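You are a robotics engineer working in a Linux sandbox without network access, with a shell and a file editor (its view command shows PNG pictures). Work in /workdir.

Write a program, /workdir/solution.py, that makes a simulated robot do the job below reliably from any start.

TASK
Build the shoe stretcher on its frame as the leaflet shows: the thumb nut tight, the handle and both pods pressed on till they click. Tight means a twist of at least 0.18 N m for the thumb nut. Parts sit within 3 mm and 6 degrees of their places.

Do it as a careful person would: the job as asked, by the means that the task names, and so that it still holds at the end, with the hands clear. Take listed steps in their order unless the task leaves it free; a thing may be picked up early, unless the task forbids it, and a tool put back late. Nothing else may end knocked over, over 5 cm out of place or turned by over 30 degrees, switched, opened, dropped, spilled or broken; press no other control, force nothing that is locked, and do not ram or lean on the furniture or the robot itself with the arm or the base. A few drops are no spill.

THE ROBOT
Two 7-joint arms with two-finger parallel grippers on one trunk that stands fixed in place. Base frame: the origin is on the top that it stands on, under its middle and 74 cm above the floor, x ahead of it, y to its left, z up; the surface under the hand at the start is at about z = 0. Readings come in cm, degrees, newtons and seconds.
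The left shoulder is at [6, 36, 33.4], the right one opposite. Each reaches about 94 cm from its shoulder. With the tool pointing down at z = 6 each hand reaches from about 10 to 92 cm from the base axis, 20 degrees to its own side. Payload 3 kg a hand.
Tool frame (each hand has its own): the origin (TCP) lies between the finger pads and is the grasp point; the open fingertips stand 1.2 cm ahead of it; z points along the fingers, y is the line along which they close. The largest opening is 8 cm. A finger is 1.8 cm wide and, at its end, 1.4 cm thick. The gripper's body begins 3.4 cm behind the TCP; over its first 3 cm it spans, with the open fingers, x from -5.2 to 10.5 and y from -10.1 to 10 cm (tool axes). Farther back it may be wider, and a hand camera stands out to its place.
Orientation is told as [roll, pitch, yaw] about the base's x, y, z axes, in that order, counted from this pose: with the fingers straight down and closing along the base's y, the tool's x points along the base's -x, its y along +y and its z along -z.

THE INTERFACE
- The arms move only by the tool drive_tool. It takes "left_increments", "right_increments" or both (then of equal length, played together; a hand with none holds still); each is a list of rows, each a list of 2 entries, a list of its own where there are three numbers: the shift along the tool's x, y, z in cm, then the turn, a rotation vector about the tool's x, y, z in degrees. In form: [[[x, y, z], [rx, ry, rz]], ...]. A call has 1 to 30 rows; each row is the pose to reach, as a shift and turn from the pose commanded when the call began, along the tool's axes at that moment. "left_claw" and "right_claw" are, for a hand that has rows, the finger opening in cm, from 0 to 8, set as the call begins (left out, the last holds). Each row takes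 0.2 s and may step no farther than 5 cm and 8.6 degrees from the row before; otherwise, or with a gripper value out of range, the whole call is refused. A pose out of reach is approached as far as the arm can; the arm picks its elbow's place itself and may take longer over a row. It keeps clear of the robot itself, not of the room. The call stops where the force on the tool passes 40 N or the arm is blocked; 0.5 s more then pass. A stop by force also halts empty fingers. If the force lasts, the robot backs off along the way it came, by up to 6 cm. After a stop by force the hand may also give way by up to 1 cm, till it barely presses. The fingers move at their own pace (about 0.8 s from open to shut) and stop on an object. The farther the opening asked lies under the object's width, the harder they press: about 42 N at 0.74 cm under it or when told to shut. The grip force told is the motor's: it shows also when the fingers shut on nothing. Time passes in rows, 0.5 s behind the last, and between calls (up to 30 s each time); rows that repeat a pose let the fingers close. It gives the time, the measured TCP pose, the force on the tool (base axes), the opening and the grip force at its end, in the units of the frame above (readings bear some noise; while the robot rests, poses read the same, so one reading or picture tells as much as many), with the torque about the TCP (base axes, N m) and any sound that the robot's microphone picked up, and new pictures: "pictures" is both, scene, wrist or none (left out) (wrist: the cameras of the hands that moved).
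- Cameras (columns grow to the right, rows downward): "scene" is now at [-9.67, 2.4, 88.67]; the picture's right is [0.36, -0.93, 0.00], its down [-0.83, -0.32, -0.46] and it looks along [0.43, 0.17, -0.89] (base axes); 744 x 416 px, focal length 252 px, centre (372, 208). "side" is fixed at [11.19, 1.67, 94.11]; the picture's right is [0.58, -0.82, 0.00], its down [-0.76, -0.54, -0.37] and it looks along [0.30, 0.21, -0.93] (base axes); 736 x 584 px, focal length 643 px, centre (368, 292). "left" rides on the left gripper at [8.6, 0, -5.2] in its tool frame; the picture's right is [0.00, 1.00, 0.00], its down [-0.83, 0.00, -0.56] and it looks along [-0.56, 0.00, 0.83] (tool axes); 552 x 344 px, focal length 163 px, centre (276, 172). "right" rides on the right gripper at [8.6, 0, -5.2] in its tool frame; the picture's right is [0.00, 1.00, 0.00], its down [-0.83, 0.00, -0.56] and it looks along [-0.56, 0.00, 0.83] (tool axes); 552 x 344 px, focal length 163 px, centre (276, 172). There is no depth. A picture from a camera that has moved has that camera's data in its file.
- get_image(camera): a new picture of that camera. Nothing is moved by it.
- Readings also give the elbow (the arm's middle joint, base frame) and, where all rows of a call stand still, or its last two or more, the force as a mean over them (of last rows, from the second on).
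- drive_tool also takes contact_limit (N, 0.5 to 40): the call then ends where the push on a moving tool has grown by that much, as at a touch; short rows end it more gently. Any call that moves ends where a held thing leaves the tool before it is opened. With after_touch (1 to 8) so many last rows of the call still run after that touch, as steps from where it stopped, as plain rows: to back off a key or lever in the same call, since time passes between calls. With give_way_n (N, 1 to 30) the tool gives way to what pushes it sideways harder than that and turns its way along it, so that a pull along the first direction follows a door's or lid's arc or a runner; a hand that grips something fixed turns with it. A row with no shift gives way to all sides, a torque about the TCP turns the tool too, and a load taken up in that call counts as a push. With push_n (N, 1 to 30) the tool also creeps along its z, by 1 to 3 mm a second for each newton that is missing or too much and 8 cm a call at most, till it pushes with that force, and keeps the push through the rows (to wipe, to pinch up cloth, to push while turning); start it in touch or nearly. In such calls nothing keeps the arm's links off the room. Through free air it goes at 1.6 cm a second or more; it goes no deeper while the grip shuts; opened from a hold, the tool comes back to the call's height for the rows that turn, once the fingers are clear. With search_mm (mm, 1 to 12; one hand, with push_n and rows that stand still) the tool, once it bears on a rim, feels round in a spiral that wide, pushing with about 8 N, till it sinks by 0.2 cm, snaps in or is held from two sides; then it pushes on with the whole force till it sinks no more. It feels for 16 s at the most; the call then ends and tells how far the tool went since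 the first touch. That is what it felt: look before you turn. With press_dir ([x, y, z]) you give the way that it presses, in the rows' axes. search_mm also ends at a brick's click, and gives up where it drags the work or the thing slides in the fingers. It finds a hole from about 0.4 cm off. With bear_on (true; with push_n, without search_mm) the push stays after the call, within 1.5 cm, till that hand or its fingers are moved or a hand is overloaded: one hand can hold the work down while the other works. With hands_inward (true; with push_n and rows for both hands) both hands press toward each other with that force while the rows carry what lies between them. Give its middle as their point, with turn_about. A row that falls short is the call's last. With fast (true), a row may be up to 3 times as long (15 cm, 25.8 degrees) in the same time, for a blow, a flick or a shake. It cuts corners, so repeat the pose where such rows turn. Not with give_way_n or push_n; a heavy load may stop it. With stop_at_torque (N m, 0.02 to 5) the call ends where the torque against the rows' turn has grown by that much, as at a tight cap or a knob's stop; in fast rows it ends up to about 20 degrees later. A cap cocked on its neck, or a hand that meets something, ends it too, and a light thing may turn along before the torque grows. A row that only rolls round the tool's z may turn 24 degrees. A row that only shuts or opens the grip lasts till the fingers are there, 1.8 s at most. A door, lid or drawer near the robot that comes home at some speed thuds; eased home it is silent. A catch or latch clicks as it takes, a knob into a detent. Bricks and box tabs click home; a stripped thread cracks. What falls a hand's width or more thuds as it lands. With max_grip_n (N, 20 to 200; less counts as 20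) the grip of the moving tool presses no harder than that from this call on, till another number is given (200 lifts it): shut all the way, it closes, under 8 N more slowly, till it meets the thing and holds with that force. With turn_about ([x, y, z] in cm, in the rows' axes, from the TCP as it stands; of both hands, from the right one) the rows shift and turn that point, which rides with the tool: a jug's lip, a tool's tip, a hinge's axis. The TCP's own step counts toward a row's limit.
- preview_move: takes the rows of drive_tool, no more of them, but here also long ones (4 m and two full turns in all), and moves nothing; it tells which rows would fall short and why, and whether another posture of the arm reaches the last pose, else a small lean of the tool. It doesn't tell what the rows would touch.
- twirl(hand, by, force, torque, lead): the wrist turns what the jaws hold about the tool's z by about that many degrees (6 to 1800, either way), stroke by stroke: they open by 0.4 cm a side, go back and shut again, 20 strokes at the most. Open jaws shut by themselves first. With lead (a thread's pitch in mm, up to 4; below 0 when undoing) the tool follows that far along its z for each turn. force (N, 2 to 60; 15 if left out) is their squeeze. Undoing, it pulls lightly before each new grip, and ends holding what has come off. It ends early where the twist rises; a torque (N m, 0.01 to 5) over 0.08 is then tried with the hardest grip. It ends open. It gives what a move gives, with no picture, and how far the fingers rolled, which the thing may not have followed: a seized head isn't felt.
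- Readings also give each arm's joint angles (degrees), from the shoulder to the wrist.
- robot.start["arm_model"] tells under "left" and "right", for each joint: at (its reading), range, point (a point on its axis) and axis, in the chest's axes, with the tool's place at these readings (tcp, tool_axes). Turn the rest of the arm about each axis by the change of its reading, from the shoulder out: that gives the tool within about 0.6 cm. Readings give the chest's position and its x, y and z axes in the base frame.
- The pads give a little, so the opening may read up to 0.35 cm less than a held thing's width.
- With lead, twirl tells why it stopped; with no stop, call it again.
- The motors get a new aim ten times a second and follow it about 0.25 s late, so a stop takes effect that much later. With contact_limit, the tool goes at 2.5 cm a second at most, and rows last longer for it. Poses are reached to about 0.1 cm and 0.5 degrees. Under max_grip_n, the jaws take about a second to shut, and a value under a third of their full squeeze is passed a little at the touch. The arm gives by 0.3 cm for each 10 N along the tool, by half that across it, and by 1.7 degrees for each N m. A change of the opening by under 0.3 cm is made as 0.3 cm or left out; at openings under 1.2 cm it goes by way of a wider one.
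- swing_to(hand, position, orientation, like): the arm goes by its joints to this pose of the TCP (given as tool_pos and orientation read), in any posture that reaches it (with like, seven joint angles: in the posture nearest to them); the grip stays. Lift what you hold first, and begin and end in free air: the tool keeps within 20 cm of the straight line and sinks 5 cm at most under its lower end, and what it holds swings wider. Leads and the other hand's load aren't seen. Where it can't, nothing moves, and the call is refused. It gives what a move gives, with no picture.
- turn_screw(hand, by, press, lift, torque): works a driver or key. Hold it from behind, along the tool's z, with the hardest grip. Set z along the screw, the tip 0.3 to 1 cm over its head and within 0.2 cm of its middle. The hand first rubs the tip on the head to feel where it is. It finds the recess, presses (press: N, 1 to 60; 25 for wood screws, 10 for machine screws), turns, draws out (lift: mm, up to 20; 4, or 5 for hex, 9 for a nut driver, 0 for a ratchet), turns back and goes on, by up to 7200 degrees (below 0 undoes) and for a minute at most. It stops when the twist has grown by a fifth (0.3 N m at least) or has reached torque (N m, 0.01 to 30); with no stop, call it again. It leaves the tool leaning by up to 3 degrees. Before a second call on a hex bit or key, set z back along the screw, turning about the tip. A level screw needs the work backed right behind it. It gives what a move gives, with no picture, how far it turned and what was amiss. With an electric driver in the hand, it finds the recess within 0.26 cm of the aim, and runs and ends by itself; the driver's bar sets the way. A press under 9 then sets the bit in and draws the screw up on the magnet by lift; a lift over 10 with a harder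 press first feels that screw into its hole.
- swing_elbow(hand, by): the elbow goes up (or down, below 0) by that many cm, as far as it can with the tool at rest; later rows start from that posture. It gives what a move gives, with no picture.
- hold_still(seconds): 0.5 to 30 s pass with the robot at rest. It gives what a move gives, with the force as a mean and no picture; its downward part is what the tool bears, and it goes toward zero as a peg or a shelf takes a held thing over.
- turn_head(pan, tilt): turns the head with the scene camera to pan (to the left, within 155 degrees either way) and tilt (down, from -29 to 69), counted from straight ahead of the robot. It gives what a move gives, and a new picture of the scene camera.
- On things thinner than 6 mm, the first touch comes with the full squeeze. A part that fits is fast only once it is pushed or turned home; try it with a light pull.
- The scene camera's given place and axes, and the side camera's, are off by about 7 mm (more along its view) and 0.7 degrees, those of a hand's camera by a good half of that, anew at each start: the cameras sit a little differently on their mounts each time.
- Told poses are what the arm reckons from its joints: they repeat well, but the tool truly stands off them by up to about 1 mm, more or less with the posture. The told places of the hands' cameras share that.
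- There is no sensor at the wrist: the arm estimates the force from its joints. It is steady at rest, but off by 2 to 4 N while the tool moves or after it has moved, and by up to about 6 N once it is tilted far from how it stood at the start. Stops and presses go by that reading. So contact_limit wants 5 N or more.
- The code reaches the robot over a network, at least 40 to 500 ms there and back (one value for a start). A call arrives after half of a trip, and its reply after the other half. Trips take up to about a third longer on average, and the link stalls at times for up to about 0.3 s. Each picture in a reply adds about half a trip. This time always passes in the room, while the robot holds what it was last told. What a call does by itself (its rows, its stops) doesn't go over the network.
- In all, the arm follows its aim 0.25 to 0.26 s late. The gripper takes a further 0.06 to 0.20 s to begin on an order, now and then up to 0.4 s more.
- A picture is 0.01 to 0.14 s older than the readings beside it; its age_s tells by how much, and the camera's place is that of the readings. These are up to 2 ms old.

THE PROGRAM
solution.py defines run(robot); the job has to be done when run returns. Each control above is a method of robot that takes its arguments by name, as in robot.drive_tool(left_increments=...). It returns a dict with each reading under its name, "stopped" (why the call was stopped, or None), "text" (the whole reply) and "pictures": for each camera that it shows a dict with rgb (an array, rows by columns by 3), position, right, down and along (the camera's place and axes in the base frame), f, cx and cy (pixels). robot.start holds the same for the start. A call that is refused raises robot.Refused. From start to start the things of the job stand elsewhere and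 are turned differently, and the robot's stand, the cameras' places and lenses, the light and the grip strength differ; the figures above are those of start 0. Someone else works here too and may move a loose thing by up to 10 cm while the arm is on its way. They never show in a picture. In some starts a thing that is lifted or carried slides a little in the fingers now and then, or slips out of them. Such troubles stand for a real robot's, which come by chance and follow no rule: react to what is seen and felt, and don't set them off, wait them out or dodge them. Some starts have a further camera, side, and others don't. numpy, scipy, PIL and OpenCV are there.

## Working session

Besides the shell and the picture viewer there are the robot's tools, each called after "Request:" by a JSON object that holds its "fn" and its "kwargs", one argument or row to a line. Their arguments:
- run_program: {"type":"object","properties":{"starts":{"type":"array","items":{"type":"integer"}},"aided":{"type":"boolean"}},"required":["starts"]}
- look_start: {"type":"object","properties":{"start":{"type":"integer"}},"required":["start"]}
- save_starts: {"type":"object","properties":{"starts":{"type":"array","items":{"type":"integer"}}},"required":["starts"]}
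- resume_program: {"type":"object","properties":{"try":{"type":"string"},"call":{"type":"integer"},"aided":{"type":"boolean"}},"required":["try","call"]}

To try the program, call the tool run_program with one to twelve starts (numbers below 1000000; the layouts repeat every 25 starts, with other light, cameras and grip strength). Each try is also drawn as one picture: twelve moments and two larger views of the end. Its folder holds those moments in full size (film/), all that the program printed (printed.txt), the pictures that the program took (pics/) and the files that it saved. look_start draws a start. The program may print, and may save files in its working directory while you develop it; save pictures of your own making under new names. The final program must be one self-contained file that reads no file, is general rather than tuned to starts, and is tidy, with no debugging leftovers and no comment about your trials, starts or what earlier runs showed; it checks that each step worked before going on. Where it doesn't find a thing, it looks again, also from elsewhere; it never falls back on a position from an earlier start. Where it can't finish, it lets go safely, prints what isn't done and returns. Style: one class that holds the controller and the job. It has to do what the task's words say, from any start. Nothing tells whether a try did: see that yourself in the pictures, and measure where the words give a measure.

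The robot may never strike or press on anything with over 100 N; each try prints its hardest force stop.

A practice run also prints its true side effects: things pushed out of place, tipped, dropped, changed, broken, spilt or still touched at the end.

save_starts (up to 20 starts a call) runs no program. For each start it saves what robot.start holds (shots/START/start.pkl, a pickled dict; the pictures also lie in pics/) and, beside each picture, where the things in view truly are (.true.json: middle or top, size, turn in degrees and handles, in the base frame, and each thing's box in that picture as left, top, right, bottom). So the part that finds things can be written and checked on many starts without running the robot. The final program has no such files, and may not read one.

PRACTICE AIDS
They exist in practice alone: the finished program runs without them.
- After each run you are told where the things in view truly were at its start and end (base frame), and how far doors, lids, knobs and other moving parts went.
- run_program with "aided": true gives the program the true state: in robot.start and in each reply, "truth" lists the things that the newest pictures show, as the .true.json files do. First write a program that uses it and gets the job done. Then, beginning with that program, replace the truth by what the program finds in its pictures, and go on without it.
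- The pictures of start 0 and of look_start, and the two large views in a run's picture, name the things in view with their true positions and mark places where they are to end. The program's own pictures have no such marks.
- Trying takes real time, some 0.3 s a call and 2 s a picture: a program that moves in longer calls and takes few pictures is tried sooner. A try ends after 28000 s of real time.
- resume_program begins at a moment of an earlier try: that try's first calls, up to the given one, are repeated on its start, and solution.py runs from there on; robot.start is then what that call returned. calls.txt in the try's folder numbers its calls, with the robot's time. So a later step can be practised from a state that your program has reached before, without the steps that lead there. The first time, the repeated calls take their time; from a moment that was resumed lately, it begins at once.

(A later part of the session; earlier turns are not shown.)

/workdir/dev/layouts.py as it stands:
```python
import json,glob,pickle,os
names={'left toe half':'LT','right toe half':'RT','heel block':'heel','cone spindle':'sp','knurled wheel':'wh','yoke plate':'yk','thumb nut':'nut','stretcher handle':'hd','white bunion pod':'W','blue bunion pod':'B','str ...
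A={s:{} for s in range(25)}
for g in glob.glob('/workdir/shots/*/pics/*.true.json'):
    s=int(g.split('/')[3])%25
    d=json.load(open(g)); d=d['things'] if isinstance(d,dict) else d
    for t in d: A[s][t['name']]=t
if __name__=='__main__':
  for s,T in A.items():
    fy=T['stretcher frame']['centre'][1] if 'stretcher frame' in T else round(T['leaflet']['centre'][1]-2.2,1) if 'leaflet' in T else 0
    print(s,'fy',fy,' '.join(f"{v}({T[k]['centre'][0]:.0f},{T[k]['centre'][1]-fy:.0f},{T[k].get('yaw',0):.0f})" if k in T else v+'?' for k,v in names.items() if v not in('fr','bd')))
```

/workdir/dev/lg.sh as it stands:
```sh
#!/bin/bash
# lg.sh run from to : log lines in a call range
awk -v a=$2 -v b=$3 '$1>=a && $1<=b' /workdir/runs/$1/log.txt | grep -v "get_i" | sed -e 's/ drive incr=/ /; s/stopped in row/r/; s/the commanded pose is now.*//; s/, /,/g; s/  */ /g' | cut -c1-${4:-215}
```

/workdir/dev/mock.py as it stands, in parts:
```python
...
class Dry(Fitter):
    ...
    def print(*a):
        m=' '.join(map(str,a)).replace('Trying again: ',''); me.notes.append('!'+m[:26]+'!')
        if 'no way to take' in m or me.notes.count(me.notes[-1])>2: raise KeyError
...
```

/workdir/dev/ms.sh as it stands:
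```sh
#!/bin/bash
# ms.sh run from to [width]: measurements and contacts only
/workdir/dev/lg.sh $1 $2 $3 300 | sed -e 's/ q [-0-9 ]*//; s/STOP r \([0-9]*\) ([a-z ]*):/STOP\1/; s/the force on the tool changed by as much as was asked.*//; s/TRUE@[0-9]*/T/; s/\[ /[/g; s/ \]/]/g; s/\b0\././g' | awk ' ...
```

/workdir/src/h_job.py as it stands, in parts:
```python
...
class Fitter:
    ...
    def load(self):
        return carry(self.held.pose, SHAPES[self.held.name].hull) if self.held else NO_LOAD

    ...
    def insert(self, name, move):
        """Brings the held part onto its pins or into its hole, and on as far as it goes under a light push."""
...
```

```bash
cd /workdir; dev/lg.sh 032_start156 143 166 250; python - <<'E'
import pickle
for n,t in pickle.load(open('/workdir/runs/032_start156/texts.pkl','rb')):
    if n==158: print(t[:900])
E
```

```text
143 271 . L 13 claw=4.7 > [44.88,41.4,7.21] [0.2,-0.2,0.3] F [-0.2,-1.1,0.2] o 4.7 q 38 13 -39 155 30 16 -29 
144 271 SEE yoke 2.40 [44.86 41.39 1.75] hd -90 up [ 0. -0. 1.] 1 TRUE@144 [45.0,41.4,1.8] -90.0 0
144 271 SEE yoke 2.40 [44.86 41.39 1.75] hd -90 up [ 0. -0. 1.] 1 TRUE@144 [45.0,41.4,1.8] -90.0 0
145 272 . L 1 > [44.88,41.37,5.54] [-0.1,0.3,0.4] F [0.8,-1.6,-0.9] o 4.7 q 33 16 -33 153 36 15 -34 
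146 275 . L 9 cont=10 > [44.84,41.38,2.58] [-0.1,0.3,0.4] F [0.1,-0.8,-0.5] o 4.7 q 25 22 -23 151 46 12 -41 
147 276 . L 1 claw=0.0 > [44.84,41.39,2.56] [-0.1,0.3,0.4] F [0.0,-0.6,-0.2] o 3.78 q 25 22 -23 151 46 12 -41 
149 277 . L 1 > [44.83,41.46,4.64] [-0.1,0.3,0.4] F [0.2,-0.3,-0.2] o 3.78 q 30 18 -29 153 39 14 -36 
150 280 . L 8 > [36.37,26.57,8.83] [0.1,-0.1,0.0] F [1.6,-1.2,-0.9] o 3.78 q 57 -3 -43 170 -11 12 25 
151 280 MEAS yoke s0.88 slid [ 0.01 -0.01 -0. -0.96 -0.12 -0.1 ] miss [ 0.05 0.07 -2.08] [-1. 0.2 -0.3] fr [-0.02 -0.01 -0.04] c [36.37 26.57 7.98] TRUE@151 [36.5,26.6,8.0] -90.0 1
152 281 . L 2 > [36.5,26.65,8.26] [0.1,-0.2,0.0] F [1.1,-2.1,-0.2] o 3.78 q 59 -1 -44 170 -5 10 20 
153 281 MEAS yoke s0.88 slid [-0.02 -0. 0.01 -0.88 -0.06 -0.21] miss [-0.08 -0.01 -1.5 ] [-0.9 0.2 -0.4] fr [ 0.01 -0. -0.05] c [36.52 26.65 7.4 ] TRUE@153 [36.6,26.7,7.4] -90.0 1
154 283 . L 2 > [36.42,26.61,8.12] [0.0,-0.1,0.1] F [1.0,-2.4,-0.6] o 3.78 q 60 0 -44 170 -3 10 19 
155 283 MEAS yoke s0.88 slid [-0.03 0. 0.02 -0.91 -0.15 -0.18] miss [-0.01 0.03 -1.37] [-0.9 0.2 -0.5] fr [ 0.01 0. -0.06] c [36.45 26.62 7.25] TRUE@155 [36.5,26.6,7.3] -90.0 1
156 285 . L 6 cont=7 > [36.46,26.64,7.35] [0.1,-0.1,0.0] F [0.6,-1.2,-0.9] o 3.78 q 61 2 -41 169 9 8 10 
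157 285 MEAS yoke s0.86 slid [-0.04 0.01 0.03 -1.02 -0.26 -0.16] miss [-0.07 -0.01 -0.57] [-1.2 0.4 -0.4] fr [ 0. 0.01 -0.05] c [36.51 26.65 6.47] TRUE@157 [36.6,26.6,6.5] -90.0 1
158 287 . L 2 cont=9 > [36.53,26.59,6.91] [2.2,0.2,0.7] F [-1.8,-1.3,2.1] o 3.78 q 64 4 -44 168 5 9 15 STOP r 2 (left hand): the force on the tool passed its limit at 80 N (the readings 
159 287 MEAS yoke s0.73 slid [-0.05 0.01 0.05 -1.21 -0.24 -0.07] miss [-0.08 0.03 -0.13] [-3.5 -0. -0.8] fr [ 0.06 0.03 -0.07] c [36.58 26.64 6.01] TRUE@159 [36.6,26.6,6.1] -89.0 2
160 289 . L 1 claw=4.5 > [36.43,26.53,7.1] [2.0,0.1,0.6] F [0.9,-0.4,0.0] o 4.48 q 65 3 -45 169 2 9 17 
161 291 . L 4 > [36.43,26.48,11.58] [2.0,0.0,0.7] F [0.4,-0.9,-0.3] o 4.48 q 61 -13 -51 168 -32 23 41 
162 291 SEAT yoke s0.85 off [-0. -0.02 0.01] [ 0.2 -0.3 -0.3] TRUE@162 [36.6,26.6,6.0] -90.0 0
162 291 PLAN nut left mount c0.0 take [36.23 50.03 1.5 ] 0,0,123 put [36.49 25.6 7.6 ] 0,0,120 w3.6 n20 0.5s
163 294 . L 7 > [42.33,24.59,24.97] [2.1,0.1,0.6] F [0.4,-0.6,0.1] o 4.48 q 61 -29 -43 153 -27 53 39 
164 296 . L swing > [35.97,38.84,11.69] [26.6,15.0,67.6] F [0.4,0.4,-0.4] o 4.48 q 75 4 -79 153 5 56 54 
165 298 . L swing > [40.51,51.97,25.09] [0.0,0.0,122.8] F [0.0,-0.2,-0.1] o 4.48 q 95 42 -120 152 42 60 65 
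166 301 . L 11 claw=3.6 > [36.25,50.08,5.87] [0.0,0.0,122.2] F [0.7,-1.5,-0.9] o 3.58 q 50 20 -60 160 64 19 51 
clock: 287.3
left_tool_pos: [36.53, 26.59, 6.91]
left_orientation: [2.2, 0.2, 0.7]
left_ft_force: [-1.8, -1.3, 2.1]
left_moment: [0.01, 0.21, 0.24]
left_opening: 3.78
left_grip_force: 31.5
left_joint angles: [64.3, 4.1, -44.0, 168.9, 5.2, 9.1, 15.9]
left_elbow: [14.7, 31.1, 64.52]
right_tool_pos: [40.49, -53.65, 36.24]
right_orientation: [0.1, -0.8, -0.8]
right_ft_force: [0.8, 1.0, 1.0]
right_moment: [0.03, 0.11, 0.07]
right_opening: 1.44
right_grip_force: 0.0
right_joint angles: [-41.7, -31.0, 12.9, 144.0, 7.7, 65.8, -32.9]
right_elbow: [0.19, -28.42, 64.62]
left joints allow a turn about the tool's z of: [230.0, -150.0]
chest position: [0.02, 0.0, 33.39]
chest axes: [[1.0, 0.0, 0.0001], [0.0, 1.0, 0.0001], [-0.0001, -0.0001, 1.0]]
head pan, tilt: [27.2, 59.5]
stops so far: 1, the hardest at 80 N
stopped in row 2 (left hand): the force on the tool passed its limit at 80 N (the readings 
```

```bash
cd /workdir; dev/lg.sh 032_start174 22 82 200 | grep -v "SEE [a-z ]* [01]\.[0-6]"
```

```text
 22 71 . L 20 claw=2.8 > [29.94,54.84,7.15] [0.1,11.3,-11.3] F [-1.0,3.2,-1.8] o 2.79 q 58 -11 -103 164 -47 27 -10 
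 23 73 . L 2 claw=2.8 > [29.47,54.52,5.9] [0.2,11.9,-4.2] F [-1.4,2.2,0.2] o 2.79 q 67 -13 -114 163 -51 28 0 
 24 73 SEE white pod 2.05 [27.48 54.72 0.8 ] hd 178 up [-0. -0. 1.] 1 TRUE@24 [27.4,54.7,0.8] -3.0 90
 24 73 SEE white pod 2.06 [27.48 54.71 0.8 ] hd 176 up [-0. -0. 1.] 1 TRUE@24 [27.4,54.7,0.8] -3.0 90
 25 76 . L 1 > [29.27,54.58,4.48] [-0.5,12.0,-3.8] F [-1.8,1.0,0.4] o 2.79 q 73 -18 -122 161 -58 29 3 
 26 79 . L 9 cont=10 > [28.63,54.67,1.51] [0.2,11.9,-3.6] F [-1.9,-0.3,-1.5] o 2.79 q 81 -25 -133 159 -71 29 13 
 27 80 . L 1 claw=0.0 > [28.65,54.66,1.51] [0.2,11.9,-3.6] F [-1.9,-0.3,-1.4] o 1.43 q 81 -25 -133 159 -71 29 13 
 29 81 . L 1 > [28.66,54.63,2.34] [0.2,11.9,-3.6] F [-3.0,0.1,-1.8] o 1.43 q 80 -22 -131 160 -68 29 11 
 30 83 . L 4 > [29.13,63.31,3.52] [0.3,11.5,-0.5] F [-2.2,-0.8,-0.2] o 1.43 q 74 -24 -131 151 -61 32 -1 
 31 83 MEAS white pod s0.81 slid [ 0. 0. 0.01 0.31 1.07 -0.39] miss [ 12.16 -30.91 0.36] [ -0.2 -90.6 0. ] fr [-0.02 -0. -0.03] c [27.96 63.31 2.82] TRUE@31 [27.9,63.3,2.8] -130.0 90
 32 84 . L 1 > [29.18,63.19,2.53] [0.1,10.8,0.0] F [-1.8,0.1,0.3] o 1.43 q 75 -27 -133 151 -64 32 1 
 33 86 . L 4 cont=8 > [29.13,63.32,1.54] [0.1,10.8,-0.5] F [-1.4,-0.8,0.7] o 1.43 q 77 -29 -135 150 -67 32 2 STOP r 4 (left hand): the force on the tool changed by as much as was asked; the c 
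 34 87 . L 1 claw=2.6 > [29.13,63.32,1.53] [0.1,10.8,-0.5] F [-1.5,-0.9,0.2] o 2.64 q 77 -29 -135 150 -67 32 2 
 35 89 . L 4 > [29.97,63.26,5.92] [0.1,10.8,-0.5] F [-1.5,2.2,-1.4] o 2.64 q 68 -21 -123 153 -53 33 -6 
 35 89 PLAN blue pod left mount c3.0 take [44.76 16.45 1.52] 0,-12,-149 put [33.63 30.79 5.23] 0,78,-120 w2.8 n29 0.3s
 35 89 PLAN blue pod None 0.3s
 35 89 PLAN left half left shove c16.3 take [55.15 25.91 3.22] 0,-15,0 put [47.15 25.91 3.22] 0,-15,0 w4.9 n12 3.1s
 36 97 . L 20 claw=4.9 > [53.99,25.78,7.39] [0.3,-14.6,0.0] F [-0.7,-1.0,-1.4] o 4.93 q 119 -45 -115 138 -90 37 74 
 37 97 SEE left half 2.30 [52.35 25.87 2.21] hd -90 up [-0. -0. 1.] 1 TRUE@37 [52.3,25.9,2.2] -90.0 0
 37 97 SEE left half 2.31 [52.35 25.87 2.21] hd -90 up [-0. -0. 1.] 1 TRUE@37 [52.3,25.9,2.2] -90.0 0
 38 99 . L 1 > [54.41,25.96,6.05] [-0.1,-14.9,0.0] F [-0.7,-2.5,0.3] o 4.93 q 121 -47 -118 136 -93 37 75 
 39 102 . L 9 cont=8 > [55.04,25.85,3.69] [-0.1,-14.9,0.1] F [-1.5,-4.2,-0.5] o 4.93 q 124 -51 -121 133 -97 37 77 STOP r 9 (left hand): the force on the tool changed by as much as was asked; the c 
 40 103 . L 4 > [53.89,25.94,8.03] [-0.1,-14.9,0.1] F [0.3,-2.2,-1.1] o 4.93 q 118 -45 -114 138 -90 37 73 
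 40 103 !! Trying again: the fingers did not get behind the left half.
 41 104 . L 1 > [53.88,25.88,10.38] [-0.1,-14.9,0.0] F [1.3,-1.4,-2.6] o 4.93 q 114 -43 -110 140 -86 37 70 
 42 106 . L 4 claw=8.0 > [50.29,25.88,15.04] [-0.2,-0.3,-0.3] F [-1.3,-0.5,-1.7] o 8.0 q 105 -43 -95 141 -59 51 53 
 44 109 . L 9 claw=8.0 > [51.42,27.62,14.95] [-0.1,0.0,-59.7] F [-1.4,-0.1,-0.3] o 8.0 q 103 -53 -94 139 -66 60 -4 
 45 109 SEE left half 2.30 [52.33 25.91 2.2 ] hd -90 up [-0. -0. 1.] 2 TRUE@45 [52.3,25.9,2.2] -90.0 0
 45 109 PLAN left half left shove c17.4 take [55.14 25.91 3.31] 0,30,180 put [46.14 25.91 3.31] 0,30,180 w4.9 n12 3.3s
 46 119 . L 20 claw=4.9 > [52.85,25.94,7.21] [-0.2,29.7,179.8] F [-0.8,0.8,-0.5] o 4.9 q 111 -54 -111 143 -122 43 -86 
 47 119 SEE left half 2.11 [52.33 25.9 2.2 ] hd -90 up [-0. -0. 1.] 1 TRUE@47 [52.3,25.9,2.2] -90.0 0
 47 119 SEE left half 2.11 [52.33 25.9 2.2 ] hd -90 up [-0. -0. 1.] 1 TRUE@47 [52.3,25.9,2.2] -90.0 0
 48 121 . L 1 > [53.62,25.86,5.86] [0.3,29.9,-179.9] F [-1.5,-0.3,-1.6] o 4.9 q 113 -56 -113 141 -124 44 -85 
 49 124 . L 9 cont=8 > [55.09,25.86,3.53] [-0.1,30.4,179.9] F [0.5,0.0,-1.0] o 4.9 q 117 -59 -117 138 -128 44 -85 STOP r 9 (left hand): the force on the tool changed by as much as was asked; the c 
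 50 125 . L 4 > [52.8,25.92,7.41] [0.0,30.4,180.0] F [0.5,-1.3,-0.2] o 4.9 q 111 -53 -111 144 -123 43 -85 
 50 125 !! Trying again: the fingers did not get behind the left half.
 51 126 . L 1 > [52.76,25.88,9.32] [0.0,30.4,179.9] F [1.5,-2.5,-0.9] o 4.9 q 109 -51 -108 145 -119 42 -86 
 52 128 . L 5 claw=8.0 > [54.32,25.92,15.03] [0.0,0.0,179.9] F [-1.1,-0.5,-2.3] o 8.0 q 110 -51 -98 133 -63 59 -126 
 54 131 . L 9 claw=8.0 > [53.36,24.16,15.0] [0.0,-0.2,119.9] F [-2.8,-0.7,-0.5] o 8.0 q 111 -59 -95 133 -69 65 -181 
 55 131 SEE left half 2.01 [52.31 25.87 2.2 ] hd -90 up [0. 0. 1.] 2 TRUE@55 [52.3,25.9,2.2] -90.0 0
 55 131 PLAN left half left shove c19.3 take [55.12 25.87 3.2 ] 0,-15,0 put [47.12 25.87 3.2 ] 0,-15,0 w4.9 n12 3.4s
 56 140 . L 6 > [53.44,24.15,24.97] [0.0,-0.2,120.0] F [0.2,-0.3,-0.9] o 8.0 q 105 -57 -81 131 -59 75 -184 
 57 142 . L swing > [47.52,19.72,20.56] [-2.3,-13.7,-168.6] F [-2.1,1.4,0.7] o 8.0 q 111 -29 -89 135 -27 61 -127 
 58 144 . L swing > [48.56,20.71,19.11] [-9.8,-2.6,-84.7] F [-3.1,-0.1,-0.3] o 8.0 q 111 -4 -93 139 2 47 -68 
 59 146 . L swing > [53.98,25.88,25.03] [-0.1,-15.1,0.1] F [-2.7,-1.6,-0.9] o 8.0 q 120 26 -106 144 40 34 -15 
 60 149 . L 10 claw=4.9 > [53.85,25.93,7.48] [0.3,-14.9,0.1] F [0.0,0.2,-1.1] o 4.9 q 62 27 -38 140 67 10 -37 
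 61 149 SEE left half 2.32 [52.34 25.87 2.2 ] hd -90 up [-0. -0. 1.] 1 TRUE@61 [52.3,25.9,2.2] -90.0 0
 61 149 SEE left half 2.32 [52.34 25.87 2.2 ] hd -90 up [-0. -0. 1.] 1 TRUE@61 [52.3,25.9,2.2] -90.0 0
 62 151 . L 1 > [54.42,25.83,6.15] [-0.4,-14.8,0.3] F [-0.3,-0.2,-1.9] o 4.9 q 58 29 -34 138 71 10 -40 
 63 153 . L 9 cont=8 > [55.17,25.98,3.24] [0.4,-14.9,0.1] F [-3.6,-0.3,1.5] o 4.9 q 53 34 -29 133 77 8 -46 
 64 158 . L 20 cont=12 > [48.11,25.83,3.12] [-0.1,-15.0,0.3] F [0.2,-1.5,-0.5] o 4.9 q 54 29 -25 140 99 3 -65 
 65 159 . L 3 cont=12 > [47.21,25.91,3.31] [-0.1,-15.0,0.4] F [0.8,-0.8,-0.6] o 4.9 q 55 28 -25 142 102 3 -67 
 66 160 . L 1 > [47.62,25.87,3.29] [-0.1,-14.9,0.4] F [0.4,-0.9,-1.0] o 4.9 q 54 28 -25 141 100 3 -65 
 67 162 . L 4 > [46.45,25.93,7.6] [-0.1,-14.9,0.4] F [0.2,2.0,-1.6] o 4.9 q 58 18 -28 151 76 0 -44 
 68 163 . L 1 > [46.48,25.86,10.12] [-0.1,-14.8,0.3] F [-0.7,-0.6,-2.3] o 4.9 q 72 13 -44 156 55 2 -25 
 69 165 . L 4 claw=8.0 > [43.27,25.91,15.11] [0.0,0.0,0.4] F [-2.2,-1.0,0.6] o 8.0 q 126 20 -104 156 37 34 -10 
 71 168 . L 9 claw=8.0 > [44.37,27.61,15.03] [0.0,0.1,-59.6] F [0.5,-0.4,0.1] o 8.0 q 130 12 -114 156 22 30 -63 
 72 168 SEE left half 2.35 [45.36 25.6 2.19] hd -89 up [-0. 0. 1.] 2 TRUE@72 [45.3,25.6,2.2] -89.0 0
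 72 168 PLAN left half left mount c0.0 take [45.42 24.39 1.99] 0,0,91 put [38.86 32.16 6.31] 0,0,90 w5.5 n17 0.3s
 73 175 . L 20 claw=5.6 > [45.38,24.38,6.41] [0.1,-0.2,90.5] F [-1.5,0.5,-1.6] o 5.61 q 88 32 -61 147 63 31 62 
 74 175 SEE left half 1.96 [45.33 25.63 2.19] hd -89 up [ 0. -0. 1.] 1 TRUE@74 [45.3,25.6,2.2] -89.0 0
 74 175 SEE left half 1.96 [45.33 25.63 2.19] hd -89 up [ 0. -0. 1.] 1 TRUE@74 [45.3,25.6,2.2] -89.0 0
 75 177 . L 1 > [45.41,24.42,4.99] [-0.2,0.2,91.0] F [-1.5,0.6,-0.6] o 5.61 q 84 33 -56 146 67 30 60 
 76 179 . L 9 cont=10 > [45.45,24.41,2.06] [0.3,0.1,90.6] F [0.3,-1.0,0.9] o 5.61 q 79 37 -50 144 73 29 55 
 77 181 . L 1 claw=0.0 > [45.44,24.4,2.06] [0.3,0.1,90.6] F [0.3,-1.0,1.0] o 3.53 q 79 37 -49 144 73 29 55 
 79 184 . L 1 > [45.42,24.21,4.58] [-0.1,0.5,90.6] F [-0.9,-0.2,1.2] o 0.0 q 83 33 -54 146 67 29 59 STOP r 1 (left hand): the force on the tool passed its limit at 40 N (the readings 
 79 184 !! Trying again: the left half slipped out of the fingers.
 80 185 . L 1 > [45.45,24.28,8.42] [-0.1,0.6,90.6] F [-2.4,-0.2,-1.4] o 0.0 q 91 27 -65 149 57 31 66 
 81 186 . L 5 claw=8.0 > [45.41,23.44,15.69] [0.1,0.0,90.7] F [-2.5,1.5,-1.4] o 7.97 q 117 27 -93 150 45 41 76 
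```

```bash
cd /workdir; python - <<'E'
import sys; sys.path.insert(0,'dev')
from layouts import *
print(A[0]['leaflet']); print(A[6]['leaflet'])
E
dev/ms.sh 032_start174 225 310 190; dev/lg.sh 032_start170 78 96 200;  dev/lg.sh 032_start170 168 185 200
```

```text
{'name': 'leaflet', 'centre': [64.6, 17.0, 13.3], 'size': [42.0, 19.3, 26.5], 'yaw': -90.0, 'tilt': 0, 'foot_top_z': [0.0, 26.5], 'box': [0, 153, 237, 304]}
{'name': 'leaflet', 'centre': [64.6, 32.0, 13.3], 'size': [42.0, 19.3, 26.5], 'yaw': -90.0, 'tilt': 0, 'foot_top_z': [0.0, 26.5], 'box': [145, 184, 327, 319]}
225 571 . L 7 cont=7 > [36.52,54.59,4.22] [.4,-.1,-90.2] F [-1.4,1.4,-1.4] o 3.66
226 571 MEAS wheel s0.85 slid [. -.01 -.15 -.07 .38 .55] miss [.01 -2.56 -.07] [-.3 . .6] fr [. . .] c [36.52 54.59 3.87] T [36.5,54.6,3.9] 2.0 90
227 574 . L 9 cont=9 > [36.55,51.98,4.18] [.4,-.1,-90.2] F [-1.4,1.3,-1.1] o 3.66
228 574 MEAS wheel s0.82 slid [-.01 -.01 -.15 -.08 .81 .86] miss [-.02 .05 -.02] [-.7 . .9] fr [.01 -. .01] c [36.55 51.97 3.83] T [36.5,52.0,3.8] 2.0 90
231 577 SEAT wheel s0.88 off [-.01 .01 -.] [-.2 . -.] T [36.5,52.0,3.7] 1.0 90
231 577 PLAN handle left mount c1.3 take [19.39 58.62 3.58] 0,15,95 put [36.53 56.04 4.81] 0,15,90 w3.7 n18 .4s
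234 585 SEE handle 2.07 [19.49 57.7 2.58] hd 96 up [-. . 1.] 1 T [19.4,58.0,2.6] 97.0 92
234 585 SEE handle 2.10 [19.48 57.7 2.58] hd 96 up [-. . 1.] 1 T [19.4,58.0,2.6] 97.0 92
234 585 !! The handle does not lie where it seemed to.
234 585 PLAN handle left mount c3.2 take [19.55 57.09 3.59] 0,15,96 put [36.53 56.04 4.81] 0,15,-90 w3.7 n36 .4s
236 588 SEE handle 2.03 [19.47 57.62 2.58] hd 95 up [-. . 1.] 1 T [19.4,58.0,2.6] 97.0 92
236 588 SEE handle 2.03 [19.47 57.63 2.58] hd 95 up [-. . 1.] 1 T [19.4,58.0,2.6] 97.0 92
238 592 . L 9 cont=10 > [19.48,56.99,3.61] [.1,15.0,95.3] F [-2.0,-.4,-.2] o 3.66
239 593 . L 1 claw=.0 > [19.47,56.99,3.6] [.1,15.0,95.3] F [-2.1,-.3,.0] o 2.39
244 601 MEAS handle s0.78 slid [.13 -. -.1 -.05 -1.23 .36] miss [.02 -2.4 -.23] [1. -. .3] fr [-. . -.] c [36.52 57.83 3.98] T [36.5,57.3,3.7] -157.0 92
246 603 MEAS handle s0.78 slid [.11 -. -.1 -. -.91 .54] miss [.01 -1.88 .05] [.6 -. .3] fr [-. . -.] c [36.52 57.31 3.72] T [36.5,56.8,3.5] -156.0 92
247 620 . L 15 push=18 pres=[-1.0,-.0,-.3] sear=3 > [36.39,57.78,4.3] [.3,15.2,-89.9] F [-2.0,7.5,1.7] o 2.39{'the left tool went since the first touch': '[-.11,-.06,-.31]'}
248 620 MEAS handle s0.79 slid [.14 . -.09 -.05 -2.05 .25] miss [.13 -1.82 .29] [1.8 -. .1] fr [-. -. .] c [36.39 57.25 3.44] T [36.4,56.8,3.3] 150.0 86
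250 622 MEAS handle s0.82 slid [.16 . -.1 -.09 -2.93 .36] miss [.12 -2.21 .28] [2.9 -. .3] fr [. . .] c [36.42 57.64 3.4] T [36.4,57.1,3.3] 149.0 86
252 623 MEAS handle s0.82 slid [.18 . -.1 -.13 -3.31 .27] miss [.07 -1.84 -.04] [.4 -. .1] fr [-. . -.] c [36.46 57.27 3.82] T [36.5,56.8,3.6] 169.0 89
254 625 MEAS handle s0.80 slid [.18 -. -.09 -.07 -3.71 .2] miss [-.04 -1.86 .01] [.6 -. .] fr [. . .] c [36.57 57.28 3.77] T [36.6,56.8,3.6] 170.0 89
255 642 . L 15 push=18 pres=[-1.0,-.0,-.3] sear=3 > [36.82,57.75,4.64] [.8,18.0,-89.6] F [-3.0,6.6,-1.7] o 2.39{'the left tool went since the first touch': '[.25,.01,-.01]'}
256 642 MEAS handle s0.77 slid [.2 -. -.1 -.14 -4.04 .22] miss [-.31 -1.85 -.03] [1. -. -.1] fr [. -. .] c [36.83 57.28 3.79] T [36.8,56.8,3.6] 160.0 87
258 644 MEAS handle s0.81 slid [.21 -. -.08 -.09 -4.71 .2] miss [-.39 -2.14 -.14] [1.7 -. -.1] fr [-. . .] c [36.91 57.56 3.87] T [36.9,57.1,3.7] 159.0 87
260 646 MEAS handle s0.77 slid [.21 -.01 -.08 -.05 -5.2 .17] miss [-.08 -1.84 .05] [.5 -. .3] fr [-. -. .] c [36.62 57.27 3.73] T [36.6,56.8,3.5] 171.0 89
262 647 MEAS handle s0.82 slid [.22 -.01 -.07 -.02 -5.61 .16] miss [-.17 -1.87 -.02] [.8 -. .3] fr [. . .] c [36.71 57.3 3.79] T [36.7,56.8,3.6] 172.0 89
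263 665 . L 15 push=18 pres=[-.9,.0,-.3] sear=3 > [36.94,57.75,4.7] [.8,19.9,-90.0] F [-3.3,5.0,-2.9] o 2.39{'the left tool went since the first touch': '[.19,.0,.02]'}
264 665 MEAS handle s0.81 slid [.23 -.01 -.06 -.02 -6.1 .14] miss [-.4 -1.88 -.09] [1.2 -. .3] fr [. . -.] c [36.94 57.31 3.84] T [36.9,56.8,3.6] 170.0 89
266 666 MEAS handle s0.81 slid [.23 -. -.07 -.06 -6. .14] miss [-.51 -2.12 -.16] [1.4 -. .3] fr [. . .] c [37.05 57.54 3.9] T [37.0,57.1,3.7] 167.0 88
268 668 MEAS handle s0.78 slid [.24 -. -.08 -.11 -5.96 .21] miss [.19 -1.87 .01] [1.6 -. .2] fr [. . .] c [36.35 57.3 3.73] T [36.3,56.8,3.5] 166.0 88
270 670 MEAS handle s0.81 slid [.24 -. -.07 -.02 -6.11 .14] miss [.16 -1.88 -.02] [-.3 . -.1] fr [-. . .] c [36.37 57.31 3.83] T [36.4,56.8,3.6] -179.0 90
271 687 . L 15 push=18 pres=[-.9,-.0,-.4] sear=3 > [36.61,57.68,4.7] [.8,21.2,-89.6] F [-3.5,7.7,-4.1] o 2.39{'the left tool went since the first touch': '[.23,.0,.0]'}
272 687 MEAS handle s0.76 slid [.26 -.01 -.05 -.02 -6.95 .19] miss [-.09 -1.85 -.06] [.7 -. -.1] fr [. . .] c [36.61 57.28 3.83] T [36.6,56.8,3.6] 166.0 88
277 696 MEAS handle s0.73 slid [.24 -.02 -.08 .32 -6.77 -.32] miss [17.27 -6.78 -.79] [-4.8 -.1 173.9] fr [-.01 .06 -.02] c [19.48 57.64 4.57] T [19.4,58.1,4.4] -5.0 89
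279 699 . L 3 cont=8 > [19.49,57.27,3.7] [.5,21.4,95.1] F [-.9,.5,-.8] o 2.39STOP3 
281 702 !! Trying again: the handle would not go on.
287 717 SEE handle 2.19 [19.39 58.16 2.58] hd -84 up [-. -. 1.] 2 T [19.3,58.2,2.6] 18.0 91
287 717 PLAN handle left mount c2.5 take [19.33 58.77 3.59] 0,-15,-84 put [36.53 56.04 4.81] 0,-15,-90 w3.7 n18 .3s
289 720 SEE handle 2.45 [19.35 58.24 2.58] hd -83 up [. -. 1.] 1 T [19.3,58.2,2.6] 18.0 91
289 720 SEE handle 2.46 [19.35 58.24 2.58] hd -83 up [. -. 1.] 1 T [19.3,58.2,2.6] 18.0 91
291 724 . L 9 cont=10 > [19.3,58.83,3.57] [.0,-14.9,-83.5] F [-1.9,1.6,.6] o 3.69
292 726 . L 1 claw=.0 > [19.29,58.85,3.57] [.2,-15.3,-83.6] F [-1.5,1.9,.1] o 2.33
296 729 MEAS handle s0.88 slid [. .01 -.02 .26 -1.9 -.08] miss [-.14 -2.34 -.07] [1.8 -. -.3] fr [. . -.] c [36.66 57.76 3.79] T [36.6,57.8,3.8] 8.0 91
298 731 MEAS handle s0.89 slid [.01 .01 -.02 .27 -1.93 -.07] miss [.08 -1.81 -.16] [. -. .2] fr [. . -.] c [36.45 57.24 3.96] T [36.4,57.2,3.9] -11.0 89
300 732 MEAS handle s0.90 slid [.01 .01 -.02 .27 -1.9 -.06] miss [.03 -1.72 -.22] [-. . .2] fr [. -. .] c [36.5 57.15 4.02] T [36.5,57.1,4.0] -11.0 89
301 738 . L 15 push=18 pres=[-1.0,.0,.2] sear=3 > [36.61,55.9,5.01] [-.1,-12.3,-90.4] F [-2.9,2.5,-1.6] o 2.33STOP15 it sank and bears again,or is held from two sides; the com {'the left too
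302 738 MEAS handle s0.90 slid [.02 .01 -.01 .32 -2.77 -.04] miss [-.08 .11 -.21] [.1 -. .3] fr [-. -. .] c [36.61 55.31 4.01] T [36.6,55.3,4.0] -10.0 89
304 741 PLAN white pod left mount c3.9 take [29.16 63.25 1.55] 0,-16,180 put [39.33 31.67 5.52] 0,74,-60 w2.8 n56 .5s
308 754 SEE white pod 2.04 [27.89 63.15 .8] hd -167 up [-. . 1.] 1 T [27.9,63.2,.8] -90.0 90
308 754 SEE white pod 2.04 [27.93 63.17 .8] hd -177 up [. . 1.] 1 T [27.9,63.2,.8] -90.0 90
310 760 . L 9 cont=10 > [29.17,63.22,1.5] [-.1,-16.2,-177.0] F [-1.3,-.2,-.1] o 2.73
 78 166 . R 12 claw=5.4 > [15.78,17.94,8.41] [0.3,0.4,-81.8] F [1.4,0.1,-1.4] o 5.4 q 28 37 49 124 -47 38 -166 {'right hand out of reach,approached as far as the arm can': "row 12 (row 12: the arm wou
 79 167 . R 2 claw=5.4 > [15.7,17.89,8.43] [0.2,0.4,-81.8] F [1.5,0.8,-0.7] o 5.4 q 28 37 49 124 -47 38 -166 {'right hand out of reach,approached as far as the arm can': "row 2 (row 2: the arm would m
 80 170 . R 10 > [32.09,17.95,25.03] [0.2,0.0,-81.8] F [1.0,2.1,-3.3] o 5.4 q 5 28 64 111 -30 58 -193 
 81 171 . R swing > [31.97,17.89,25.02] [0.2,-0.1,-81.9] F [-0.3,1.2,-1.9] o 5.4 q 5 28 64 112 -30 58 -193 
 82 174 . R 12 claw=5.4 > [15.68,17.85,8.4] [0.1,0.2,-81.5] F [-0.9,1.2,-1.4] o 5.4 q 28 37 49 124 -47 39 -167 {'right hand out of reach,approached as far as the arm can': "row 12 (row 12: the arm wou
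 83 175 . R 2 claw=5.4 > [15.69,17.85,8.41] [0.1,0.2,-81.5] F [-0.9,1.2,-1.3] o 5.4 q 28 37 49 124 -47 39 -167 {'right hand out of reach,approached as far as the arm can': "row 2 (row 2: the arm would
 84 177 . R 10 > [32.0,17.79,24.96] [0.0,0.2,-81.5] F [-1.3,-0.4,-1.4] o 5.4 q 5 28 65 112 -30 58 -194 
 85 178 . R swing > [31.96,17.88,25.05] [0.1,0.2,-81.5] F [-1.1,0.4,-0.8] o 5.4 q 5 28 65 112 -30 58 -194 
 86 181 . R 12 claw=5.4 > [15.88,17.86,8.38] [0.1,0.2,-82.0] F [-0.5,2.1,-1.4] o 5.4 q 28 37 49 124 -47 39 -166 {'right hand out of reach,approached as far as the arm can': "row 12 (row 12: the arm wo
 86 181 !! Trying again: no way to a pose was found.
 86 181 PLAN right half right mount c1.1 take [15.66 17.88 1.7 ] 0,0,98 put [34.23 20.51 6. ] 0,0,90 w5.3 n20 0.5s
 87 188 . R 20 claw=5.4 > [15.9,17.94,8.39] [0.0,0.3,123.1] F [-0.5,2.1,-1.0] o 5.4 q 7 77 79 120 -84 74 2 
 88 189 . R 5 claw=5.4 > [15.6,17.86,6.2] [-0.1,-0.1,98.7] F [1.8,2.5,-0.3] o 5.4 q 7 78 76 120 -86 72 27 
 89 189 SEE right half 2.10 [15.02 20.75 2.19] hd -82 up [0. 0. 1.] 1 TRUE@89 [15.1,20.7,2.2] -82.0 0
 89 189 SEE right half 2.10 [15.02 20.75 2.19] hd -82 up [0. 0. 1.] 1 TRUE@89 [15.1,20.7,2.2] -82.0 0
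 90 190 . R 1 > [15.52,17.99,4.62] [-0.1,-0.2,98.2] F [-1.3,0.8,-0.3] o 5.4 q 8 79 74 119 -88 71 28 
 91 193 . R 9 cont=10 > [15.55,17.98,1.77] [-0.1,-0.2,98.2] F [-0.2,1.3,0.9] o 5.4 q 9 81 71 118 -90 69 28 
 92 194 . R 1 claw=0.0 > [15.56,17.97,1.76] [-0.2,0.2,98.2] F [1.3,1.9,0.0] o 3.46 q 10 81 71 118 -90 70 28 
 94 196 . R 1 > [15.58,17.93,2.89] [-0.2,0.3,98.2] F [-1.4,0.1,-2.9] o 3.46 q 9 80 73 118 -89 70 28 
 95 198 . R 8 > [29.23,19.87,8.83] [0.1,-0.3,92.2] F [-0.4,1.2,-1.8] o 0.22 q 2 78 78 109 -82 74 17 STOP r 6 (right hand): the held thing left the tool; 
 95 198 !! Trying again: the right half slipped out of the fingers.
 96 199 . R 1 > [29.2,19.85,13.06] [0.0,-0.3,92.1] F [-0.5,1.3,-2.3] o 0.0 q 1 75 82 109 -79 77 16 
168 311 SEAT heel s0.75 off [ 0.01 -0. -0.03] [-0.1 0.2 0.7] TRUE@168 [36.5,37.0,3.6] -89.0 0
168 311 PLAN yoke left mount c2.0 take [49.16 41.56 2.63] 0,0,1 put [36.51 26.66 6.8 ] 0,0,0 w4.7 n18 0.4s
169 316 . L 13 claw=4.7 > [49.14,41.54,7.1] [0.0,-0.2,1.4] F [-1.1,0.7,1.4] o 4.72 q 28 16 -30 148 27 19 -25 
170 316 SEE yoke 2.39 [49.24 41.51 1.75] hd -89 up [-0. 0. 1.] 1 TRUE@170 [49.2,41.6,1.8] -88.0 0
170 316 SEE yoke 2.38 [49.25 41.51 1.75] hd -89 up [-0. 0. 1.] 1 TRUE@170 [49.2,41.6,1.8] -88.0 0
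171 317 . L 1 > [49.22,41.48,5.57] [0.0,-0.2,1.0] F [0.0,0.0,1.6] o 4.72 q 25 19 -27 147 30 17 -28 
172 320 . L 9 cont=10 > [49.26,41.56,2.61] [0.0,-0.2,1.0] F [1.0,0.6,0.7] o 4.72 q 21 25 -21 144 38 14 -34 
173 321 . L 1 claw=0.0 > [49.25,41.56,2.62] [0.0,-0.2,1.0] F [1.1,1.0,0.8] o 3.78 q 21 25 -21 144 38 14 -34 
175 322 . L 1 > [49.19,41.53,4.49] [0.2,0.3,1.1] F [-0.5,-0.1,-0.7] o 3.78 q 25 21 -26 146 33 17 -30 
176 324 . L 8 > [39.02,29.57,8.96] [0.1,-0.5,0.3] F [1.4,-0.2,1.2] o 0.0 q 52 0 -42 167 -3 12 14 STOP r 6 (left hand): the held thing left the tool; 
176 324 !! Trying again: the yoke slipped out of the fingers.
177 325 . L 1 > [39.02,29.53,11.9] [0.1,-0.5,0.3] F [0.0,-0.6,0.7] o 0.0 q 47 -9 -41 167 -19 20 24 
178 326 . L 5 claw=8.0 > [37.06,29.62,19.05] [0.2,0.1,0.5] F [0.3,-1.4,0.0] o 7.99 q 39 -30 -33 168 -25 40 30 
179 326 SEAT yoke s0.38 off [-0. -0. -0.06] [ 0. -0.1 -0. ] TRUE@179 [43.3,33.5,0.2] -92.0 0
180 329 . L 9 claw=8.0 > [37.97,31.26,19.15] [0.0,-0.2,-60.1] F [-0.1,-0.6,1.1] o 7.99 q 48 -34 -48 166 -36 44 -25 
181 329 SEAT yoke s0.43 off [-0. 0. -0.12] [ 0. -0. -0.] TRUE@181 [43.3,33.5,0.2] -92.0 0
181 329 SEE yoke 2.37 [43.45 33.4 0.15] hd -92 up [-0. -0. 1.] 2 TRUE@181 [43.3,33.5,0.2] -92.0 0
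181 329 PLAN yoke None 2.3s
181 329 !! Trying again: there is no way to take the yoke.
182 335 . L 4 claw=8.0 > [42.47,35.13,15.05] [-0.1,-0.2,-60.0] F [0.7,-0.5,0.3] o 7.99 q 57 -19 -63 160 -32 32 -35 
184 338 . L 9 claw=8.0 > [44.4,35.09,14.93] [0.0,0.3,-120.0] F [1.1,1.2,-0.1] o 7.99 q 72 -23 -77 156 -41 35 -89 
185 338 SEE yoke 2.40 [43.35 33.37 0.16] hd -92 up [-0. -0. 1.] 2 TRUE@185 [43.3,33.5,0.2] -92.0 0
185 338 PLAN yoke None 2.5s
185 338 !! Trying again: there is no way to take the yoke.
```

```bash
cd /workdir; dev/ms.sh 032_start166 284 393 185 | head -90; cat dev/t_shove.py | head -40
```

```text
284 1012 . L 7 cont=8 > [38.95,12.4,6.83] [-.2,.0,-60.1] F [.2,-2.8,2.1] o .0STOP7 
285 1016 . L 15 push=30 pres=[-.0,.0,1.0] > [38.99,12.37,6.66] [-.1,.0,-60.1] F [-2.3,3.0,32.7] o .0{'heard': 'snap'}
286 1017 PLAN blue pod left stage c5.1 take [49.67 44.68 1.37] 0,0,-2 put [46.06 47.25 1.38] 0,0,0 w2.6 n16 1.8s
288 1023 SEE blue pod 2.30 [49.45 44.73 .8] hd 179 up [. . 1.] 1 T [49.5,44.8,.8] -91.0 90
288 1023 SEE blue pod 2.31 [49.88 44.73 .8] hd -1 up [-. . 1.] 1 T [49.5,44.8,.8] -91.0 90
288 1023 !! The blue pod does not lie where it seemed to.
288 1023 PLAN blue pod left mount c1.6 take [48.72 44.74 1.51] 0,-12,-1 put [33.42 10.89 5.22] 0,78,-130 w2.8 n53 .5s
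293 1036 SEE blue pod 2.42 [49.55 44.67 .8] hd 180 up [-. -. 1.] 1 T [49.5,44.8,.8] -91.0 90
293 1036 SEE blue pod 2.44 [49.97 44.68 .8] hd 3 up [. . 1.] 1 T [49.5,44.8,.8] -91.0 90
295 1041 . L 9 cont=10 > [48.77,44.58,1.45] [-.4,-12.0,3.6] F [.6,-2.3,1.3] o 2.9
296 1042 . L 1 claw=.0 > [48.78,44.58,1.46] [-.4,-12.0,3.6] F [.6,-2.3,1.3] o 1.47
301 1052 MEAS blue pod s0.58 slid [-.01 .06 -.04 -.21 -.6 .74] miss [.15 -.02 -1.97] [.3 -1.3 .] fr [.1 -.12 -.01] c [33.86 11.34 6.02] T [33.8,11.4,6.4] 157.0 178
303 1054 MEAS blue pod s0.69 slid [. .05 -.05 -.14 -1.3 .75] miss [.03 -.01 -1.22] [.9 -1.9 .] fr [.08 -.11 -.01] c [33.97 11.35 5.27] T [33.9,11.4,5.6] 157.0 178
304 1057 . L 6 cont=7 > [33.55,10.86,5.77] [-.6,77.4,-130.3] F [2.2,-1.2,.3] o 1.47STOP6 
305 1057 MEAS blue pod s0.80 slid [.02 .04 -.04 . -2.03 .82] miss [.05 .02 -.56] [1.4 -2.4 .] fr [.09 -.12 -.01] c [33.96 11.32 4.61] T [34.0,11.4,4.9] 158.0 178
308 1061 SEAT blue pod s0.85 off [.01 .01 .38] [-.3 .4 .] T [34.0,11.3,4.9] 157.0 177
309 1066 . L 12 claw=.0 > [33.92,11.39,8.84] [.2,.1,-120.0] F [-1.1,1.1,.0] o .0
310 1068 . L 7 cont=8 > [33.9,11.3,7.31] [.2,.2,-120.0] F [.6,-1.3,2.0] o .0STOP7 
311 1072 . L 15 push=30 pres=[-.0,-.0,1.0] > [33.97,11.24,7.26] [.4,.2,-120.1] F [-.5,2.4,31.5] o .0
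313 1073 SEAT blue pod s0.71 off [. -.01 .31] [.3 . -.] T [34.0,11.3,4.9] 157.0 176
314 1076 . L 2 claw=.0 > [33.99,11.25,8.71] [.2,-.1,-119.6] F [.6,-1.0,1.1] o .0
315 1078 . L 7 cont=8 > [33.86,11.26,7.33] [.1,-.1,-120.0] F [.1,-1.6,3.8] o .0STOP7 
316 1082 . L 15 push=30 pres=[.0,-.0,1.0] > [33.9,11.21,7.25] [.3,-.1,-120.0] F [-1.2,1.0,31.1] o .0
318 1083 SEAT blue pod s0.74 off [. -.01 .3] [.3 . -.] T [34.0,11.3,4.9] 157.0 176
319 1086 . L 2 claw=.0 > [33.9,11.29,8.64] [.0,.3,-120.0] F [.8,-1.5,2.0] o .0
320 1088 . L 6 cont=8 > [33.9,11.27,7.34] [.3,-.1,-120.0] F [.1,-2.1,1.9] o .0STOP6 
321 1092 . L 15 push=30 pres=[.0,-.0,1.0] > [34.01,11.16,7.27] [.6,-.2,-120.1] F [.3,-.1,32.9] o .0
323 1093 SEAT blue pod s0.73 off [.01 -.01 .28] [.3 .2 -.] T [34.0,11.3,4.9] 157.0 175
323 1093 !! Trying again: the blue pod would not go home.
326 1096 SEAT blue pod s0.85 off [-. -.01 .22] [.2 -. -.] T [34.0,11.3,4.9] 157.0 175
328 1100 SEAT blue pod s0.83 off [-.01 . .24] [-.1 -.2 -.] T [34.0,11.3,4.9] 157.0 175
328 1100 SEE blue pod 2.02 [33.91 11.33 4.39] hd -132 up [-1. -.01 -.] 2 T [34.0,11.3,4.9] 157.0 175
328 1100 PLAN blue pod right stage c8.6 take [33.33 10.88 5.56] 0,74,-142 put [26.91 1. 1.55] 0,-16,180 w2.8 n31 3.5s
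340 1130 SEE blue pod 2.18 [34. 11.5 4.49] hd 123 up [-1. -.01 .03] 1 T [34.0,11.3,4.9] 157.0 175
340 1130 SEE blue pod 2.27 [34.03 11.52 4.43] hd 156 up [-1. -.01 .04] 1 T [34.0,11.3,4.9] 157.0 175
342 1136 . R 9 cont=10 > [33.49,11.1,5.67] [-7.5,72.5,-152.2] F [3.5,-4.8,.4] o 2.8
343 1138 . R 1 claw=.0 > [33.49,11.09,5.67] [-7.6,72.5,-152.2] F [3.5,-4.8,.5] o 1.49
345 1140 . R 4 cont=15 > [33.53,11.09,6.88] [-7.6,72.5,-152.2] F [3.3,-3.2,-.1] o 1.49
348 1145 MEAS blue pod s0.72 slid [-.07 .03 -.03 .11 -.66 .08] miss [9.37 10.3 .11] [-.1 -90.4 .] fr [.09 -.01 -.03] c [25.78 1.01 2.76] T [26.3,1.0,2.9] 92.0 90
350 1149 . R 4 cont=8 > [26.96,.99,1.45] [.3,-15.1,180.0] F [1.2,-1.6,.8] o 1.49
352 1152 PLAN blue pod left mount c2.2 take [26.91 1. 1.51] 0,-12,180 put [33.55 10.7 5.22] 0,78,-120 w2.8 n32 1.7s
361 1174 SEE blue pod 2.36 [26.22 1. .8] hd 2 up [-. -. 1.] 1 T [26.3,1.0,.8] 92.0 90
361 1174 SEE blue pod 2.38 [26.22 1.01 .8] hd 1 up [-. -. 1.] 1 T [26.3,1.0,.8] 92.0 90
361 1174 !! The blue pod does not lie where it seemed to.
361 1174 PLAN blue pod right mount c2.0 take [25.06 .99 1.55] 0,-16,1 put [33.33 10.83 5.22] 0,74,-140 w2.8 n58 1.9s
372 1203 SEE blue pod 2.46 [26.24 1.05 .8] hd 3 up [-. -. 1.] 1 T [26.3,1.0,.8] 92.0 90
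372 1203 SEE blue pod 2.49 [26.23 1.05 .8] hd 4 up [-. -. 1.] 1 T [26.3,1.0,.8] 92.0 90
374 1209 . R 9 cont=10 > [25.11,.99,1.55] [.0,-16.1,3.8] F [1.9,-1.2,.0] o 2.69
375 1210 . R 1 claw=.0 > [25.12,.99,1.52] [.0,-16.1,3.8] F [1.8,-1.7,.0] o 1.47
381 1224 MEAS blue pod s0.69 slid [-.02 -.01 -.02 .07 .54 .23] miss [.09 .16 -1.87] [-.1 .3 .] fr [.09 .12 .01] c [33.9 11.27 5.94] T [33.9,11.2,5.9] -77.0 1
383 1226 MEAS blue pod s0.70 slid [-.03 -.01 -.03 -.04 .63 .09] miss [-.03 .02 -1.22] [-.1 .5 .] fr [.03 .16 .01] c [33.96 11.45 5.29] T [34.0,11.3,5.2] -77.0 1
384 1229 . R 6 cont=7 > [33.46,10.99,5.64] [.2,73.9,-139.8] F [3.2,-3.7,-.4] o 1.47
385 1229 MEAS blue pod s0.73 slid [-.04 -.01 -.04 . .76 .13] miss [-.04 . -.39] [-.2 .5 .] fr [.07 .16 .02] c [34. 11.46 4.46] T [34.0,11.3,4.4] -77.0 1
388 1233 SEAT blue pod s0.91 off [-. .01 .13] [-.3 -. .] T [34.0,11.4,4.2] -77.0 0
389 1238 . R 12 claw=.0 > [33.89,11.37,8.59] [-.2,.2,-149.9] F [1.0,-1.5,.6] o .0
390 1240 . R 6 cont=8 > [33.95,11.44,6.54] [-.2,.3,-149.9] F [1.1,-.9,3.8] o .0
391 1244 . R 15 push=30 pres=[-.0,.0,1.0] > [33.95,11.47,6.4] [.1,.1,-149.9] F [-4.4,-7.7,29.8] o .0{'heard': 'snap'}
393 1248 !! The shoe stretcher is built.
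exec(open('/workdir/dev/t_plan.py').read().split("if __name__")[0])
for k,n in eval(sys.argv[1]):
    W=layout(k)
    for o in ORDER[:ORDER.index(n)]: W[o]=seat_of(o,W)
    for a in arms[:1]:
        t=time.time(); m=shoving_move(arms,n,W)
        print(k,n,a.hand,m and ('%.1f'%m.cost,m.take[:3,3],ori(m.take),m.end[:3,3]-W[n][:3,3],round(m.grip.opening,1)),'%.0fs'%(time.time()-t),flush=True)
```

```bash
cd /workdir; cat dev/v_at.py dev/t_pod.py; export OMP_NUM_THREADS=1; python dev/v_at.py "blue pod" 032_start166:288 032_start166:293 032_start166:361 032_start166:372 032_start166:301 032_start166:381
```

```text
"""v_at.py name run:n ...: raw crops round the true centre of a part."""
exec(open('/workdir/dev/lib.py').read())
ims=[]; name=sys.argv[1]; C={}
for a in sys.argv[2:]:
    r,n=a.split(':'); C.setdefault(r,load_run('/workdir/runs/'+r)); l=[l for l in C[r] if l.n==int(n)][0]; v=view_of(l)
    c=np.array(l.truth[name]['centre']); u=project(v,c); rad=1.25*SHAPES[name].radius*v.f/norm(c-v.camera[:3,3])+3
    im=cv2.getRectSubPix(v.image[...,::-1].copy(),(int(2*rad),)*2,tuple(map(float,u))); im=cv2.resize(im,(300,300),interpolation=cv2.INTER_CUBIC)
    ims.append(np.clip(im*120/im.mean(),0,255).astype(np.uint8)[::-1,::-1])
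cv2.imwrite('/workdir/pics/look.png',grid(ims,5))
"""Heading and stance of pods from hover looks."""
exec(open('/workdir/dev/lib.py').read())
if len(sys.argv)>1: exec(sys.argv[1])
rng=np.random.default_rng(0); E=[]
for d in sorted(glob.glob('/workdir/runs/0[23][81]_*')):
    L=load_run(d); o=''
    for l,nx in zip(L[10:],L[11:]):
        for n in SOCKETS:
            if l.held or n not in l.truth or n not in l.world or ('67' in d and l.hand=='left'): continue
            t=l.truth[n]; c=np.array(t['centre'])
            if not 3.5<norm(l.tool[:3,3]-c)<6.5 or c[2]>1 or abs(t['tilt']-90)>5 or norm(l.world[n][:3,3]-c)>1: continue
            v=view_of(l)
            for k in range(2):
                W=dict(l.world)
                if k: W[n]=pose(c+np.r_[rng.normal(size=2)*.2,0],yaw=rng.uniform(0,360))
                T=still_there(n,W,v,.15,rng)
                e=999 if T is None else (heading(T)-t['yaw'])%360-180; e=e if T is None else (e+45)%90-45; E.append(e)
                o+=' %s%d:%s'%(n[0],l.n,'None' if T is None else '%.0f'%e+('^%.1f'%T[2,0] if abs(T[2,0])>.2 else '')) if abs(e)>10 or abs(T[2,0])>.2 else ''
    if o: print(d[14:],o,flush=True)
print(len(E),np.percentile(np.abs(E),[50,75,90,95]))
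```

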